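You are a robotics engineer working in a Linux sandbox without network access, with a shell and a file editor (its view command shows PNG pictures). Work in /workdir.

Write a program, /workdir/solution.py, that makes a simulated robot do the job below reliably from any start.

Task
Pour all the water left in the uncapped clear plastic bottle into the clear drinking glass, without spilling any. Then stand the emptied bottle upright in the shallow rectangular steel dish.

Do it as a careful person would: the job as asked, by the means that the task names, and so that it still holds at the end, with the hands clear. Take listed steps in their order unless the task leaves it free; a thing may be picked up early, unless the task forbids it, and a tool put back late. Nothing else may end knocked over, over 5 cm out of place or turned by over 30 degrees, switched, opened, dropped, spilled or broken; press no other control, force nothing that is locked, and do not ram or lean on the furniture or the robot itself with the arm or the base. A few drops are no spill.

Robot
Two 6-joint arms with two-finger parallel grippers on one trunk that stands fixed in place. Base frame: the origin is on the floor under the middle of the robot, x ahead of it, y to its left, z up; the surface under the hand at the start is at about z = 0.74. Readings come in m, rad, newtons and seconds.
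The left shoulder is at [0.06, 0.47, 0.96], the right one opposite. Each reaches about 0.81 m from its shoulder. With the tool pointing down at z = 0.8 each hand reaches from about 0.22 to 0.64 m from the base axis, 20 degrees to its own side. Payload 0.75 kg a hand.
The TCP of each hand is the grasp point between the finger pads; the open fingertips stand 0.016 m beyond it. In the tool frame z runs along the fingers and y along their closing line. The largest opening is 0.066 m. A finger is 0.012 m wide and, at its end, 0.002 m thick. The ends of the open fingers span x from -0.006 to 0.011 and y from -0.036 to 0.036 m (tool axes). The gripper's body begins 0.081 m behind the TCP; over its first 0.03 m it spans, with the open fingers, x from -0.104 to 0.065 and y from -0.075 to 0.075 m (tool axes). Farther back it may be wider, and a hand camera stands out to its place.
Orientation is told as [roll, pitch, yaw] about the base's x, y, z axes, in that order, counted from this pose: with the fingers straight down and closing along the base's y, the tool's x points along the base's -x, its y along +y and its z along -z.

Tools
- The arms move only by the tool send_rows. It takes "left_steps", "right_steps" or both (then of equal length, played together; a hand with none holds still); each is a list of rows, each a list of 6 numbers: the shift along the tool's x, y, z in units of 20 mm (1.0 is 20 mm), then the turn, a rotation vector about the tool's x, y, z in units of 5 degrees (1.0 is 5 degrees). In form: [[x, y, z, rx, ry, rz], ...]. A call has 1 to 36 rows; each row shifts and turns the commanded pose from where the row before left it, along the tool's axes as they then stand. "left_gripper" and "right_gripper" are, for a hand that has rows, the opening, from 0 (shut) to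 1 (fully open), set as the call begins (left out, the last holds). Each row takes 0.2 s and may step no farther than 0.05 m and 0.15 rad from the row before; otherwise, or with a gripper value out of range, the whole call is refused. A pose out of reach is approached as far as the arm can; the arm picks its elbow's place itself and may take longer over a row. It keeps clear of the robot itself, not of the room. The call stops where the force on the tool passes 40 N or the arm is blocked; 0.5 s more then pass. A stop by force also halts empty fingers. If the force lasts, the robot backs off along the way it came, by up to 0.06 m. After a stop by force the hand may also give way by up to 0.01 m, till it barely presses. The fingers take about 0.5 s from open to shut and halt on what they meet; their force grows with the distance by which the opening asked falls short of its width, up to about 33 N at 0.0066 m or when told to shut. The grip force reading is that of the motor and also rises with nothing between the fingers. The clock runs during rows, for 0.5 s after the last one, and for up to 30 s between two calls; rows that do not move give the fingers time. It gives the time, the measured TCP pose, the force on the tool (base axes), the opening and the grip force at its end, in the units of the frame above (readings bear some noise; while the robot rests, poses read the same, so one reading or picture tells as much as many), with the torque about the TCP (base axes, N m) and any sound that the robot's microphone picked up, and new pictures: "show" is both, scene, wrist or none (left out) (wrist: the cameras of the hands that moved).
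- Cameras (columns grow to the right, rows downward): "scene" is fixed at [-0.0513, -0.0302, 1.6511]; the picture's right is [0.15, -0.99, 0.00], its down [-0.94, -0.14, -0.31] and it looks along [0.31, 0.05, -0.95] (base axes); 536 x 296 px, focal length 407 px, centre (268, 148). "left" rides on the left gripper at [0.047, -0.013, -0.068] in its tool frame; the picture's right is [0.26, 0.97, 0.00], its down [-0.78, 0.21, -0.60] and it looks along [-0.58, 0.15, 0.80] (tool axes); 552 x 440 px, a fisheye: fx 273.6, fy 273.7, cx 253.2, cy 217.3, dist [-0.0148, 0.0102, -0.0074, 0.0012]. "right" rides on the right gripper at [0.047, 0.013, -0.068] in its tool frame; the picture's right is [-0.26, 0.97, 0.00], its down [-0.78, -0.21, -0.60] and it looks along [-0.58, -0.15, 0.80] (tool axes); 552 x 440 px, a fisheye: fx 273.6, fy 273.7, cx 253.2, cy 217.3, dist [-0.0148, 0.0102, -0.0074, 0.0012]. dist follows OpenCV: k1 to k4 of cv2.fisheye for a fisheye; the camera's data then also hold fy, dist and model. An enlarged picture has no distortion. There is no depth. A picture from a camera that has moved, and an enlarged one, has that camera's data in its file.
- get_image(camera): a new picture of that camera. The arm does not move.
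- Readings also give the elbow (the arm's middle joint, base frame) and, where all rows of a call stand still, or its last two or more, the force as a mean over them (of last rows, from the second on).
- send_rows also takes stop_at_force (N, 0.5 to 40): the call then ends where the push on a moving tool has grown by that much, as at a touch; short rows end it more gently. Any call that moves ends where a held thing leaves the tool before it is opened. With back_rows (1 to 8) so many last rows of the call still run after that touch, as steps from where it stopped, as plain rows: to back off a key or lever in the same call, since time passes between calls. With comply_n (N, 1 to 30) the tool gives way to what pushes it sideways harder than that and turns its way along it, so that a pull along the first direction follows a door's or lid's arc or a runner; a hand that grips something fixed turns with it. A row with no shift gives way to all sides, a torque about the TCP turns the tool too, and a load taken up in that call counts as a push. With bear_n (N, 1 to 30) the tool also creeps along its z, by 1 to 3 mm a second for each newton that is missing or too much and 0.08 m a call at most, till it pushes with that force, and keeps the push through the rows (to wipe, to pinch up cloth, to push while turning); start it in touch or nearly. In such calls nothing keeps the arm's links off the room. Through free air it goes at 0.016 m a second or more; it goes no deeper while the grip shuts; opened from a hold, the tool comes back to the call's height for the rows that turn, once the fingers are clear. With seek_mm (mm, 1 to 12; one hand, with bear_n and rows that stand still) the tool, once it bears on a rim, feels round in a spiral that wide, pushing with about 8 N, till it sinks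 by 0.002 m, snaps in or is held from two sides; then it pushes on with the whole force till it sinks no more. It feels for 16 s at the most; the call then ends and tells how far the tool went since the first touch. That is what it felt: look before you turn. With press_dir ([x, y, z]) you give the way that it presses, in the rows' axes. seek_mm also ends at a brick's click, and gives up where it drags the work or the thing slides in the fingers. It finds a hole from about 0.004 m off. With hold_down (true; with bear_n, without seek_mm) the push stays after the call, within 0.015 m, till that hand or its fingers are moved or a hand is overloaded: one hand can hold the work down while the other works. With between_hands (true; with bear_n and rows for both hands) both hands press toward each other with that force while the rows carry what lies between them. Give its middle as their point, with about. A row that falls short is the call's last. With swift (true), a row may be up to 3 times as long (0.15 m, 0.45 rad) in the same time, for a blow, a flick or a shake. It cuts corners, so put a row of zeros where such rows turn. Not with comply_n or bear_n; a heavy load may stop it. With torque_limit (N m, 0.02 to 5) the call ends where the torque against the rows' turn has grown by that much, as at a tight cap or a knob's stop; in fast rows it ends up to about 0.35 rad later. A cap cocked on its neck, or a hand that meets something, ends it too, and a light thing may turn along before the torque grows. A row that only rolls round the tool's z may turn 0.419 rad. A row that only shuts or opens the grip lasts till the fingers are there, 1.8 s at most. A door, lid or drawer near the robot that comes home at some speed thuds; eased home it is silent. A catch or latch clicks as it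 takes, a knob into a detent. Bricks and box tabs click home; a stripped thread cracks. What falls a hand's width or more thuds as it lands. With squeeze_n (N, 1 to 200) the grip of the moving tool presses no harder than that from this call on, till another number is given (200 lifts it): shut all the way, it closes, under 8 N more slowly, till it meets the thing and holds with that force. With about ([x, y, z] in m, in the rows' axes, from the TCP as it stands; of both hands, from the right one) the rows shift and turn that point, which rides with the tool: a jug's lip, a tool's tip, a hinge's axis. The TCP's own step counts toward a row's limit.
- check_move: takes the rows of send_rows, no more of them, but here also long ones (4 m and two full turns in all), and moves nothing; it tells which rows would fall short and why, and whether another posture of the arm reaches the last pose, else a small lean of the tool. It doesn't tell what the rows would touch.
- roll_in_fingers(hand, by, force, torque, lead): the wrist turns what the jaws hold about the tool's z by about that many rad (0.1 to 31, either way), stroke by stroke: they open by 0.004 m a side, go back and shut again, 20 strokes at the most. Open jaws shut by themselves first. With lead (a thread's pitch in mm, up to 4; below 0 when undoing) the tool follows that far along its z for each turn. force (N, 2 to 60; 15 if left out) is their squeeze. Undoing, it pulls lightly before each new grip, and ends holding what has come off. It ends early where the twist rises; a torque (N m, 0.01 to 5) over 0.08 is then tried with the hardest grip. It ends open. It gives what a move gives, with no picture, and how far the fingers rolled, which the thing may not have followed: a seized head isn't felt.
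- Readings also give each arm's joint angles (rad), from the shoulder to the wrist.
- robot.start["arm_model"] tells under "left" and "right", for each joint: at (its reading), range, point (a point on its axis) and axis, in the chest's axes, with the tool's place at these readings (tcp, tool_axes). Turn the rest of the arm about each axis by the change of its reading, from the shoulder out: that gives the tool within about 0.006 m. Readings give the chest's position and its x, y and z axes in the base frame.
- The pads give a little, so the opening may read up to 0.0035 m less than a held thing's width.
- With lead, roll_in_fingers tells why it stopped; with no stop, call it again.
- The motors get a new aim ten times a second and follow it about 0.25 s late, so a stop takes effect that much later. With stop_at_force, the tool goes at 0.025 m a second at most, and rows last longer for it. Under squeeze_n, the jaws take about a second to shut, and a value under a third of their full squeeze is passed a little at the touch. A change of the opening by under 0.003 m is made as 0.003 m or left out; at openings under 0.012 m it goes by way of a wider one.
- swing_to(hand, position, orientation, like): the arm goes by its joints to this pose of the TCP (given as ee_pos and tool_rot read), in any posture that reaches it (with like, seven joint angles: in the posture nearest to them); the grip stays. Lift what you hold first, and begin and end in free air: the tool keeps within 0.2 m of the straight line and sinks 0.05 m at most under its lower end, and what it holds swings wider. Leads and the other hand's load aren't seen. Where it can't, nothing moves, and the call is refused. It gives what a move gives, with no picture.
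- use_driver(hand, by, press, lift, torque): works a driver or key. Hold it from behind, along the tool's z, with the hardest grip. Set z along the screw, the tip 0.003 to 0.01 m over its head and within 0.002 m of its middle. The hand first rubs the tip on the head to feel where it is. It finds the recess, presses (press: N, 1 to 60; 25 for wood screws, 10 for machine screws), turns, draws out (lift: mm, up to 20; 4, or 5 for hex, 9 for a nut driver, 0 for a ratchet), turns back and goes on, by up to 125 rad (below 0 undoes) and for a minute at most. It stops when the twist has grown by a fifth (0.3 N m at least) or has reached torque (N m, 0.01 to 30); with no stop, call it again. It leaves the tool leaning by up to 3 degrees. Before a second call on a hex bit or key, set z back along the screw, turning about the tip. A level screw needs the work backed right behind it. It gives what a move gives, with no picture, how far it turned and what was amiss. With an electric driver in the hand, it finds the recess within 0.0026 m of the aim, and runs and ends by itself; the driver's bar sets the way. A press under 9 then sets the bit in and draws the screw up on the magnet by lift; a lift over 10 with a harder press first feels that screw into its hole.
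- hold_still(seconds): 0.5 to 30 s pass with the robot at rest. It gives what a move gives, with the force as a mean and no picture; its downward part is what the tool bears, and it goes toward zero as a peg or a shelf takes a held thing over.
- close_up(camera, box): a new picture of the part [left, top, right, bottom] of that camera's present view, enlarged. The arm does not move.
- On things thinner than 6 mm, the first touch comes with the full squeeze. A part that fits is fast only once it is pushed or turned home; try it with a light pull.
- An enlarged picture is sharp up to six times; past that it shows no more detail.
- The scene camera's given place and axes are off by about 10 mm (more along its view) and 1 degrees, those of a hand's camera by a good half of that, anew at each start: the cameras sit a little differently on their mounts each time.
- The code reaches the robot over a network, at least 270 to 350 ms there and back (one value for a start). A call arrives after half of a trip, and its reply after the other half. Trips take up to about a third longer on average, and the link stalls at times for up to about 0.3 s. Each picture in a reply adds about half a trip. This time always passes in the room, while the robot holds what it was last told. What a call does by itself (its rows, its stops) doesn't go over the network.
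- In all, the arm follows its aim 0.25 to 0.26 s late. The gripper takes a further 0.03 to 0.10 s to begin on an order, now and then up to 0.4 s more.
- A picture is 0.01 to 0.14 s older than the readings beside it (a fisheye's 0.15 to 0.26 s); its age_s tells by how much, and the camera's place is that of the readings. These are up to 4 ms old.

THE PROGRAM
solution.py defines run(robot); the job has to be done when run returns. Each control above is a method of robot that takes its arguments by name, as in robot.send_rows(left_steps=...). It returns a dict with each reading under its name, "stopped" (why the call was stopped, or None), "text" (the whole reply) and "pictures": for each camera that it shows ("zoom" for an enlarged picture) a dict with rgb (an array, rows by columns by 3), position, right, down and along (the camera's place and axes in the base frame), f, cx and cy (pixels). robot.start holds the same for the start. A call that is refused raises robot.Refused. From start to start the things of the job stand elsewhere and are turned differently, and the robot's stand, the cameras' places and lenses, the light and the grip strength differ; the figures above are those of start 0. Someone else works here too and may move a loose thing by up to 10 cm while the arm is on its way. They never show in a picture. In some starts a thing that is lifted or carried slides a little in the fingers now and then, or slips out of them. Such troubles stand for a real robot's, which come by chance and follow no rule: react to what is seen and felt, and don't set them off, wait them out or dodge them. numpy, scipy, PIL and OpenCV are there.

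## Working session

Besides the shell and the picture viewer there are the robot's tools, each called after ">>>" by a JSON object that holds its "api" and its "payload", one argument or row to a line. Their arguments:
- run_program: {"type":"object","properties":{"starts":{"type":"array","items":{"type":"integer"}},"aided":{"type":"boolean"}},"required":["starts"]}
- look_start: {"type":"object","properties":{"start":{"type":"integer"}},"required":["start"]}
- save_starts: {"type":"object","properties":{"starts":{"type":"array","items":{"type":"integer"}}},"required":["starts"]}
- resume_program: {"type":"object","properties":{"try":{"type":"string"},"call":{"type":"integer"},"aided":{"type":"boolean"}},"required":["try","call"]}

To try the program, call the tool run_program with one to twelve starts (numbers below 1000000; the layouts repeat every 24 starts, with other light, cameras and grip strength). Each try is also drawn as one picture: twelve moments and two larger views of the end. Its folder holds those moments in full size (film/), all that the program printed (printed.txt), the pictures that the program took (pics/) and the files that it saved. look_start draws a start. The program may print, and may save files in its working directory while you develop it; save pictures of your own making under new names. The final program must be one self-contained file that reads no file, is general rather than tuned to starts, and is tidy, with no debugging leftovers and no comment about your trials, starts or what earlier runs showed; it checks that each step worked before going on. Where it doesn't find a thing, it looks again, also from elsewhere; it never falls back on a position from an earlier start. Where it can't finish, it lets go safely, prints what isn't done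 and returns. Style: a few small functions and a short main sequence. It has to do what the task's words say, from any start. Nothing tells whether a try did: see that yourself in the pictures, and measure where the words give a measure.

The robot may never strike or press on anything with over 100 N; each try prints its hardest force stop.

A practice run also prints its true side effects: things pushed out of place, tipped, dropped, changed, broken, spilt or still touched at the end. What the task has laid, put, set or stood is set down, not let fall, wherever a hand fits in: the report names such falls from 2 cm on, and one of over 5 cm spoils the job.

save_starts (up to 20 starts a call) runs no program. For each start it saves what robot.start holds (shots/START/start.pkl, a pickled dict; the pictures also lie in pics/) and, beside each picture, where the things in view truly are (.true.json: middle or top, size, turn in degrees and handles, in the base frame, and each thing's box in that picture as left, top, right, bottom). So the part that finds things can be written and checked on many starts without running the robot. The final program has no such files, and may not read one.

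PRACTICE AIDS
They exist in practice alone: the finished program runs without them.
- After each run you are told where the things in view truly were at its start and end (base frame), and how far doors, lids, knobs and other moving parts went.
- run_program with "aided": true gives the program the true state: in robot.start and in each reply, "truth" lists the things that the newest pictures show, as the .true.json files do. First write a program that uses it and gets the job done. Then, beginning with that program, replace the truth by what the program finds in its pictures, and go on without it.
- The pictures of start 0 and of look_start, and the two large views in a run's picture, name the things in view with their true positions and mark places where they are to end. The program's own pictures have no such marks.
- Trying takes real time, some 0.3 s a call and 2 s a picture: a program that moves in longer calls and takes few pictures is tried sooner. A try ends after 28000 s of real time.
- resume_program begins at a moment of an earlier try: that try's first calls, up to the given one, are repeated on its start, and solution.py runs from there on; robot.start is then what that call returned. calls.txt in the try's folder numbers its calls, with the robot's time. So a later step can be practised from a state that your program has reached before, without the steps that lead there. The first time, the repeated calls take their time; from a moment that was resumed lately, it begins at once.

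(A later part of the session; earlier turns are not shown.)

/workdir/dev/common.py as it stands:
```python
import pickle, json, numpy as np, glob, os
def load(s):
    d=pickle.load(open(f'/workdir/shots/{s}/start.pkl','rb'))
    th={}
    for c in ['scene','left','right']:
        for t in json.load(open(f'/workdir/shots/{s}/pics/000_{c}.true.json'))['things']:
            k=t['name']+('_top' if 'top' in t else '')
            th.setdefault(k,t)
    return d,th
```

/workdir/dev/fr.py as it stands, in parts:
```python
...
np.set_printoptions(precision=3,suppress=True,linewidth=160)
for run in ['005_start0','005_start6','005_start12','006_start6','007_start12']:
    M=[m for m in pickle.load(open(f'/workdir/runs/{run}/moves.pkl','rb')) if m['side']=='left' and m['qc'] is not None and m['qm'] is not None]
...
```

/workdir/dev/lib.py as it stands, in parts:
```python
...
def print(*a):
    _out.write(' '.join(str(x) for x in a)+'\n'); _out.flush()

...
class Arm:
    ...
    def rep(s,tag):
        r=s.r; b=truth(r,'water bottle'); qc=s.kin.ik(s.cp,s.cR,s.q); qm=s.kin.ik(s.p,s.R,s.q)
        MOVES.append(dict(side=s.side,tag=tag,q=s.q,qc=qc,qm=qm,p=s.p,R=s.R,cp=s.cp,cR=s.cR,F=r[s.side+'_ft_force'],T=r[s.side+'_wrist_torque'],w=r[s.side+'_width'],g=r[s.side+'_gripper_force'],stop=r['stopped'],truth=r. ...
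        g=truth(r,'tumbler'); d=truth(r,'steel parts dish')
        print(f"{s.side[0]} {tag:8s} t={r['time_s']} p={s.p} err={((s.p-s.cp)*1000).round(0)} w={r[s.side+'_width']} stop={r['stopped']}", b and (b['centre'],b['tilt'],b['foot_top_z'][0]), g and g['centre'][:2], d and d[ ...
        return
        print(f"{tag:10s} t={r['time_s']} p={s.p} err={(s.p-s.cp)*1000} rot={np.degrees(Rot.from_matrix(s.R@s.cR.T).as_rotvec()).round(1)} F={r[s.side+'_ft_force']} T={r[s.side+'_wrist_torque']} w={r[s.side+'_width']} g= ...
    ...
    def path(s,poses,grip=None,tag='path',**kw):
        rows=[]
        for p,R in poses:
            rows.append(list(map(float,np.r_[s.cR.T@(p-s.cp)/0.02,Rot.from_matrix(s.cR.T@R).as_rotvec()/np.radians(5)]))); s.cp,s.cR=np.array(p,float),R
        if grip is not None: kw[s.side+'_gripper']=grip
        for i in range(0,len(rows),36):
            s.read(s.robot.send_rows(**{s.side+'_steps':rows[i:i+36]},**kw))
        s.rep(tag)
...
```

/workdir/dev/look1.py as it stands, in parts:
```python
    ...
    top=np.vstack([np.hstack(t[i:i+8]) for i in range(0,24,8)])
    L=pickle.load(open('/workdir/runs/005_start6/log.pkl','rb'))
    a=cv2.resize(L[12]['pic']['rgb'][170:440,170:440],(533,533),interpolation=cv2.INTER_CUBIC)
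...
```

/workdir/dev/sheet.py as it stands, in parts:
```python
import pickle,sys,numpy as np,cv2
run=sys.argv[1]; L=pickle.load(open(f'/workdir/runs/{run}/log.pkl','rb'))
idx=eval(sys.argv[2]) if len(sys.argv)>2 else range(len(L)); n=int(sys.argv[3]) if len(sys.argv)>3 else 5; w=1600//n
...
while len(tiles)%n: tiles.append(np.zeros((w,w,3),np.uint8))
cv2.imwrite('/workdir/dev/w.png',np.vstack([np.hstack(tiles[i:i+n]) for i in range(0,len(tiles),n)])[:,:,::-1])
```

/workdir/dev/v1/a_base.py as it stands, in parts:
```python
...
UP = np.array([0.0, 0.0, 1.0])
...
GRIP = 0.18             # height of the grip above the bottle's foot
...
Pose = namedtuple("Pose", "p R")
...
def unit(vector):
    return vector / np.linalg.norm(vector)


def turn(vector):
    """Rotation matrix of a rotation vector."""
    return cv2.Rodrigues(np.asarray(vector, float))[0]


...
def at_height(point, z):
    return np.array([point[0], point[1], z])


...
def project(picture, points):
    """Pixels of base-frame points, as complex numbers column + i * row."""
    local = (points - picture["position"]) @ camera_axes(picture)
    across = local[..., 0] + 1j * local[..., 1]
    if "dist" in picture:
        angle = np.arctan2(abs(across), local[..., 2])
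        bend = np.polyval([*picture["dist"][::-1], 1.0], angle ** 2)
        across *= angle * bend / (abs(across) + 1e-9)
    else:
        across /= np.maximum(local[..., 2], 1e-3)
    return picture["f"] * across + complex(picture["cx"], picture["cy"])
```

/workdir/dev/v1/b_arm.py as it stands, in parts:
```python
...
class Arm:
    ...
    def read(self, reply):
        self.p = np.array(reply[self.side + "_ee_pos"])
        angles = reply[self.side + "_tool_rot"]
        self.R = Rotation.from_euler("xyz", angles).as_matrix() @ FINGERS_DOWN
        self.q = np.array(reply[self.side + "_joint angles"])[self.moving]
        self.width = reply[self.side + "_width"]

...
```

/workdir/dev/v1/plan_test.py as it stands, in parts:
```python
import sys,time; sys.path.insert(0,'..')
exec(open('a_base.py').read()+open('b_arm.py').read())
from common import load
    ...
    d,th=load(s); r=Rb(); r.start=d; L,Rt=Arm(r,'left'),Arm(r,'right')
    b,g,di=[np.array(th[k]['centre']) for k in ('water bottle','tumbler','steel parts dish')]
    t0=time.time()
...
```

```bash
cd /workdir/dev/v1 && cat > c_vision.py <<'EOF'
# ---------------------------------------------------------------- seeing

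GREY, YELLOW, GREEN = range(3)
Thing = namedtuple("Thing", "name height outline least_match")


def curve(colour, points, weight):
    """Rows of (start, end, colour, weight), one for each piece of an edge."""
    count = len(points) - 1
    return np.c_[points[:-1], points[1:], np.full((count, 2), [colour, weight / count])]


def circle(colour, radius, z, weight, span=np.pi):
    angles = np.linspace(-span, span, int(20 * span))
    return curve(colour, np.c_[radius * np.cos(angles), radius * np.sin(angles), 0 * angles + z], weight)


def rectangle(length, width, z, weight):
    corners = np.array([[1, 1], [-1, 1], [-1, -1], [1, -1], [1, 1]]) * [length / 2, width / 2]
    return np.vstack([curve(GREY, np.linspace([*a, z], [*b, z], 16), weight / 4)
                      for a, b in zip(corners, corners[1:])])


def flanks(radius, low, high, weight):
    """The two sides of a cylinder that is seen from its x axis."""
    return np.vstack([curve(GREY, np.linspace([0.002, y, low], [0.002, y, high], 16), weight / 2)
                      for y in (-radius, radius)])


# Origins: the grip on the bottle's axis, the middle of the glass's rim, the dish's floor.
RING = np.vstack([circle(YELLOW, 0.016, z - GRIP, 0.5, 1.6) for z in (0.1945, 0.1995)])
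BOTTLE = Thing("bottle", GRIP, np.vstack([
    circle(YELLOW, 0.016, 0.1945 - GRIP, 0.2, 1.6), circle(YELLOW, 0.016, 0.1995 - GRIP, 0.2),
    circle(GREEN, 0.032, 0.112 - GRIP, 0.25), circle(GREEN, 0.032, 0.064 - GRIP, 0.15, 1.4),
    flanks(0.032, 0.05 - GRIP, 0.125 - GRIP, 0.2)]), 0.35)
GLASS = Thing("glass", 0.092, np.vstack([circle(GREY, 0.039, 0.0, 0.8),
                                         flanks(0.038, -0.08, 0.0, 0.2)]), 0.5)
DISH = Thing("dish", 0.002, np.vstack([rectangle(0.117, 0.087, 0.018, 0.65),
                                       rectangle(0.114, 0.084, 0.0, 0.35)]), 0.5)
NECK_RING = Thing("bottle's neck", GRIP, RING, 0.4)


def edge_maps(rgb):
    """For each colour, how surely a pixel lies on an edge, with twice its direction as phase."""
    image = cv2.GaussianBlur(rgb.astype(np.float32), (0, 0), 0.7) + 12
    red, green, blue = np.moveaxis(np.log(image), 2, 0)
    tint = np.minimum(red, green) - blue
    leaf = green - np.maximum(red, blue)
    layers = (green, np.maximum(tint - np.median(tint), 0.2), np.maximum(leaf - np.median(leaf), 0.05))
    maps = []
    for layer, faint in zip(layers, (0.025, 0.05, 0.03)):
        down, right = np.gradient(layer)
        along = down - 1j * right
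        maps.append((along ** 2 / (abs(along) ** 2 + faint ** 2)).astype(np.complex64))
    return np.array(maps)


def soften(maps, pixels):
    pairs = maps.view(np.float32).reshape(*maps.shape, 2)
    return np.array([cv2.GaussianBlur(pair, (0, 0), pixels) for pair in pairs]).view(np.complex64)[..., 0]


def match(picture, maps, outline, places, turns):
    """The share of the outline that lies on like edges, for each of the poses."""
    starts, ends = (project(picture, places[:, None] + outline[:, k:k + 3] @ turns.transpose(0, 2, 1))
                    for k in (0, 3))
    middle, way = (starts + ends) / 2, np.exp(-2j * np.angle(ends - starts))
    rows, columns = np.rint(middle.imag).astype(int), np.rint(middle.real).astype(int)
    inside = (rows >= 0) & (rows < maps.shape[1]) & (columns >= 0) & (columns < maps.shape[2])
    edges = maps[outline[:, 6].astype(int), rows * inside, columns * inside]
    return ((edges * way).real * inside) @ outline[:, 7] / outline[:, 7].sum()


def facing(picture, p, axis):
    """Axes for a round thing at p: z along its axis and x toward the camera."""
    side = unit(np.cross(axis, picture["position"] - p))
    return np.column_stack([np.cross(side, axis), side, axis])


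def fit(picture, maps, thing, guess, shift, lean):
    """The best pose of the thing within about shift (m) and lean (rad) of the guess, and its match."""
    random = np.random.default_rng(0)
    R = guess.R if thing is DISH else facing(picture, guess.p, guess.R[:, 2])
    pivot = thing.outline[:, :3].mean(axis=0)
    centre = guess.p + R @ pivot
    sight = centre - picture["position"]
    scale = picture["f"] / np.linalg.norm(sight)
    mean, spread = np.zeros(6), np.diag([shift] * 3 + [lean, lean, lean * (thing is DISH)]) ** 2
    spread[:3, :3] += np.outer(sight, sight) * 0.04 ** 2
    for blur in np.geomspace(max(0.5 * shift * scale, 1.5), 0.7, 5):
        soft = soften(maps, blur)
        for _ in range(5):
            tries = random.multivariate_normal(mean, spread, 300, check_valid="ignore")
            turns = R @ Rotation.from_rotvec(tries[:, 3:]).as_matrix()
            places = centre + tries[:, :3] - turns @ pivot
            matches = match(picture, soft, thing.outline, places, turns)
            best = np.argsort(-matches)[:30]
            steps = tries[best] - mean
            mean, spread = tries[best].mean(axis=0), 0.3 * spread + 0.7 * steps.T @ steps / len(best)
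    R = R @ turn(mean[3:])
    return Pose(centre + mean[:3] - R @ pivot, R), matches[best[0]]


def search(picture, maps, thing, guess, reach):
    """The likeliest poses of the thing within reach (m) of the guess, at the guess's height."""
    steps = np.arange(-reach, reach, 0.004)
    places = guess.p + np.array([[x, y, 0.0] for x in steps for y in steps])
    soft, best, turns = soften(maps, 1.5), np.full(len(places), -1.0), np.zeros((len(places), 3, 3))
    for yaw in np.radians(np.arange(0, 180, 12)) if thing is DISH else [0]:
        for part in np.array_split(np.arange(len(places)), len(places) // 2000 + 1):
            axis = guess.R[:, 2]
            side = np.cross(axis, picture["position"] - places[part])
            side /= np.linalg.norm(side, axis=1, keepdims=True)
            R = np.stack([np.cross(side, axis), side, np.broadcast_to(axis, side.shape)], axis=2)
            if thing is DISH:
                R = np.broadcast_to(turn(UP * yaw), R.shape)
            matches = match(picture, soft, thing.outline[::3], places[part], R)
            better = matches > best[part]
            best[part[better]], turns[part[better]] = matches[better], R[better]
    found = []
    for _ in range(4):
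        k = np.argmax(best)
        found.append((Pose(places[k], turns[k]), best[k]))
        best[np.linalg.norm(places - places[k], axis=1) < 0.025] = -1
    return found


EOF
cat > vis.py <<'EOF'
import sys,time,pickle; sys.path.insert(0,'/workdir/dev')
exec(''.join(open('/workdir/dev/v1/'+f).read() for f in ('a_base.py','b_arm.py','c_vision.py')))
from common import load
np.set_printoptions(precision=3,suppress=True,linewidth=220)
NAMES={'bottle':'water bottle','glass':'tumbler','dish':'steel parts dish',"bottle's neck":'water bottle'}
def draw(pic,items,size=400,pad=0.25,text=''):
    allp=np.concatenate([project(pic,P.p+t.outline[:,:3]@P.R.T) for t,P in items]) if items else np.array([0,552+440j])
    c=complex((allp.real.min()+allp.real.max())/2,(allp.imag.min()+allp.imag.max())/2); h=max(np.ptp(allp.real),np.ptp(allp.imag))*(0.5+pad)
    k=size/(2*h); M=np.array([[k,0,size/2-k*c.real],[0,k,size/2-k*c.imag]])
    im=cv2.warpAffine(np.ascontiguousarray(pic['rgb']),M,(size,size),flags=cv2.INTER_CUBIC)
    for t,P in items:
        u=(project(pic,P.p+(t.outline[:,:3]+t.outline[:,3:6])/2@P.R.T)-c)*k+size/2*(1+1j)
        for z in u: cv2.circle(im,(int(z.real*16),int(z.imag*16)),14,(255,0,255),-1,cv2.LINE_AA,4)
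    cv2.putText(im,text,(3,14),0,0.45,(0,0,0),3); cv2.putText(im,text,(3,14),0,0.45,(255,255,0),1)
    return im
def sheet(tiles,n,name='/workdir/dev/w.png'):
    tiles=list(tiles)
    while len(tiles)%n: tiles.append(0*tiles[0])
    cv2.imwrite(name,np.vstack([np.hstack(tiles[i:i+n]) for i in range(0,len(tiles),n)])[:,:,::-1])
EOF
cat > t1.py <<'EOF'
from vis import *
tiles=[]
for run,idx in (('005_start6',[(7,GLASS),(9,GLASS),(12,DISH),(13,DISH),(13,BOTTLE),(15,BOTTLE),(1,BOTTLE),(1,GLASS),(1,DISH),(2,NECK_RING),(3,NECK_RING)]),('005_start12',[(7,GLASS),(1,BOTTLE),(1,DISH),(2,NECK_RING),(3,NECK_RING)]),('007_start0',[(0,BOTTLE),(0,GLASS)]),('007_start12',[(0,BOTTLE),(0,GLASS)])):
    L=pickle.load(open(f'/workdir/runs/{run}/log.pkl','rb'))
    for i,th in idx:
        pic=L[i]['pic']; t=[x for x in L[i]['truth'] if x['name']==NAMES[th.name] and 'centre' in x][0]
        g=Pose(at_height(t['centre'],t['foot_top_z'][0]+th.height),np.eye(3)); t0=time.time()
        maps=edge_maps(pic['rgb']); c=search(pic,maps,th,g,0.14); t1=time.time()
        res=[fit(pic,maps,th,P,0.004,0.06) for P,_ in c]; P,m=max(res,key=lambda r:r[1])
        print(run,i,th.name,np.array([s for _,s in c]),np.array([s for _,s in res]),P.p-g.p,P.R[:,2],round(t1-t0,1),round(time.time()-t1,1))
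        tiles.append(draw(pic,[(th,P)],320,text=f'{run} {i} {m:.2f}'))
sheet(tiles,5)
EOF
python t1.py
```

```text
005_start6 7 glass [0.577 0.238 0.231 0.188] [0.808 0.367 0.365 0.373] [-0.003 -0.    -0.013] [-0.008 -0.022  1.   ] 0.1 0.4
005_start6 9 glass [0.573 0.226 0.218 0.209] [0.833 0.43  0.369 0.428] [-0.003 -0.001 -0.013] [-0.012 -0.031  0.999] 0.0 0.4
005_start6 12 dish [0.514 0.232 0.229 0.202] [0.836 0.835 0.838 0.492] [-0.001  0.009 -0.031] [-0.045 -0.073  0.996] 0.4 0.4
005_start6 13 dish [0.39  0.263 0.26  0.254] [0.597 0.391 0.319 0.391] [ 0.001  0.01  -0.037] [-0.129 -0.085  0.988] 0.4 0.5
005_start6 13 bottle [0.195 0.102 0.099 0.064] [0.362 0.162 0.212 0.123] [-0.008  0.007 -0.004] [-0.006  0.086  0.996] 0.1 0.8
005_start6 15 bottle [0.299 0.125 0.115 0.074] [0.531 0.266 0.205 0.188] [-0.003  0.005 -0.01 ] [0.053 0.031 0.998] 0.1 0.7
005_start6 1 bottle [0.156 0.128 0.094 0.089] [0.279 0.176 0.197 0.169] [-0.013 -0.002 -0.011] [0.04  0.058 0.998] 0.1 0.8
005_start6 1 glass [0.754 0.355 0.196 0.168] [0.866 0.662 0.794 0.272] [-0.021 -0.004  0.   ] [ 0.042 -0.008  0.999] 0.0 0.4
005_start6 1 dish [0.534 0.261 0.256 0.24 ] [0.701 0.555 0.709 0.264] [-0.008 -0.     0.   ] [0.096 0.008 0.995] 0.4 0.5
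005_start6 2 bottle's neck [0.244 0.221 0.099 0.086] [0.776 0.78  0.776 0.777] [ 0.095 -0.082  0.02 ] [-0.089  0.159  0.983] 0.0 0.3
005_start6 3 bottle's neck [0.124 0.059 0.025 0.025] [0.71  0.709 0.547 0.07 ] [ 0.086 -0.063  0.036] [-0.075  0.219  0.973] 0.0 0.4
005_start12 7 glass [0.711 0.19  0.185 0.178] [0.846 0.304 0.275 0.294] [ 0.015  0.027 -0.009] [ 0.02  -0.069  0.997] 0.0 0.4
005_start12 1 bottle [0.101 0.089 0.084 0.084] [0.151 0.196 0.162 0.162] [ 0.011 -0.107 -0.113] [-0.243 -0.12   0.962] 0.1 0.7
005_start12 1 dish [0.523 0.3   0.21  0.2  ] [0.675 0.669 0.352 0.594] [ 0.004 -0.004  0.008] [-0.033  0.032  0.999] 0.4 0.4
005_start12 2 bottle's neck [0.113 0.041 0.029 0.016] [0.792 0.809 0.807 0.795] [-0.007 -0.122  0.05 ] [-0.049  0.287  0.957] 0.0 0.4
005_start12 3 bottle's neck [0.143 0.034 0.016 0.014] [0.743 0.747 0.076 0.052] [-0.005 -0.096  0.065] [-0.043  0.357  0.933] 0.0 0.4
007_start0 0 bottle [0.297 0.153 0.117 0.107] [0.438 0.24  0.169 0.161] [-0.006 -0.009 -0.017] [0.016 0.086 0.996] 0.1 0.7
007_start0 0 glass [0.373 0.286 0.285 0.257] [0.674 0.431 0.375 0.58 ] [ 0.004  0.018 -0.042] [0.014 0.02  1.   ] 0.0 0.3
007_start12 0 bottle [0.276 0.107 0.096 0.095] [0.468 0.18  0.312 0.15 ] [ 0.009  0.016 -0.008] [0.041 0.043 0.998] 0.1 0.7
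007_start12 0 glass [0.308 0.169 0.154 0.138] [0.485 0.364 0.303 0.303] [ 0.019  0.07  -0.025] [ 0.039 -0.105  0.994] 0.0 0.3
```

View /workdir/dev/w.png

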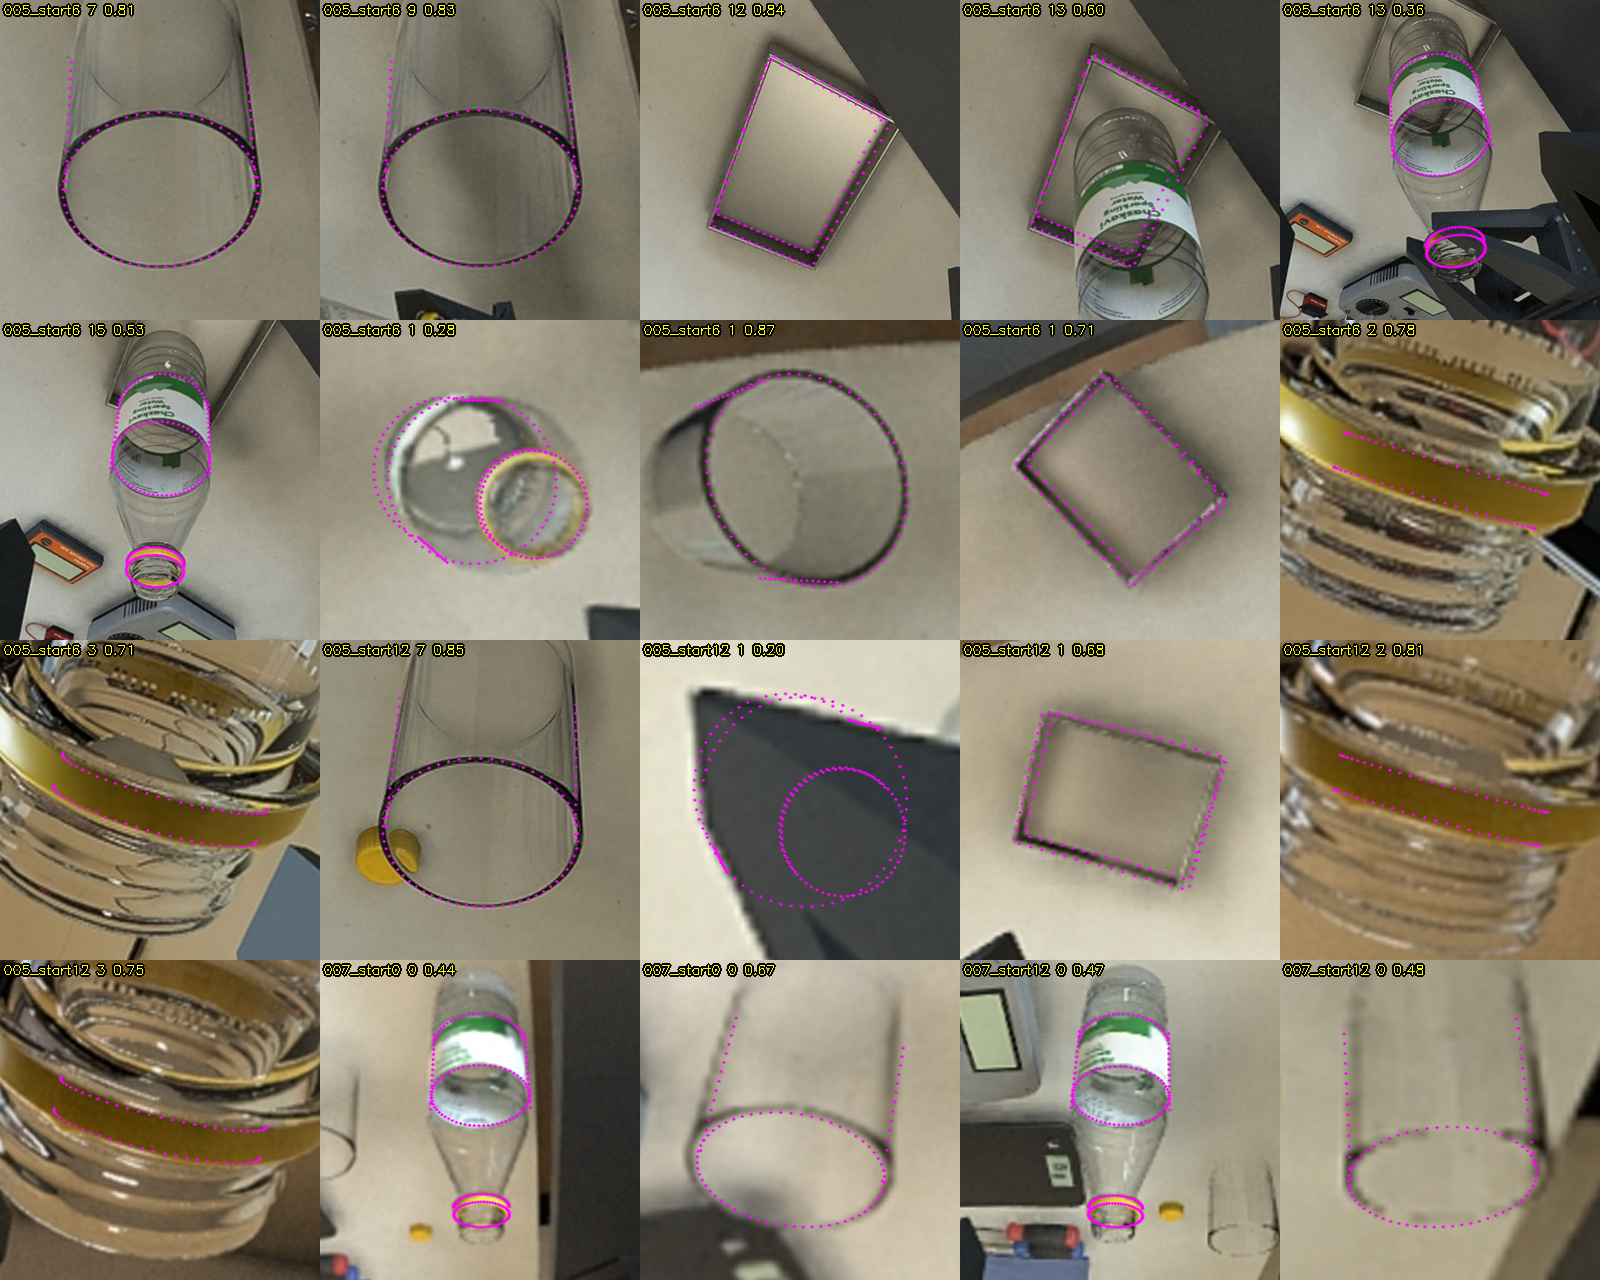

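```bash
cd /workdir/dev/v1 && cat > t2.py <<'EOF'
from vis import *
t1=[];t2=[]
for run,idx in (('005_start6',[2,3]),('005_start12',[2,3]),('005_start0',[2,3]),('004_start19',[1,2])):
    L=pickle.load(open(f'/workdir/runs/{run}/log.pkl','rb'))
    for i in idx:
        rgb=L[i]['pic']['rgb']; im=np.zeros((552,552,3),np.uint8); im[:rgb.shape[0],:rgb.shape[1]]=rgb
        image = cv2.GaussianBlur(im.astype(np.float32), (0, 0), 0.7) + 12
        r,g,b=np.moveaxis(np.log(image),2,0); y=np.minimum(r,g)-b; y2=y-1.0*abs(r-g)
        v=np.clip((y2-np.median(y2[:440]))/0.8+0.1,0,1)
        t1+= [cv2.resize(im,(400,400)),cv2.resize(np.dstack([v*255]*3).astype(np.uint8),(400,400))]
sheet(t1,4)
EOF
python t2.py
```

```text
(no output)
```

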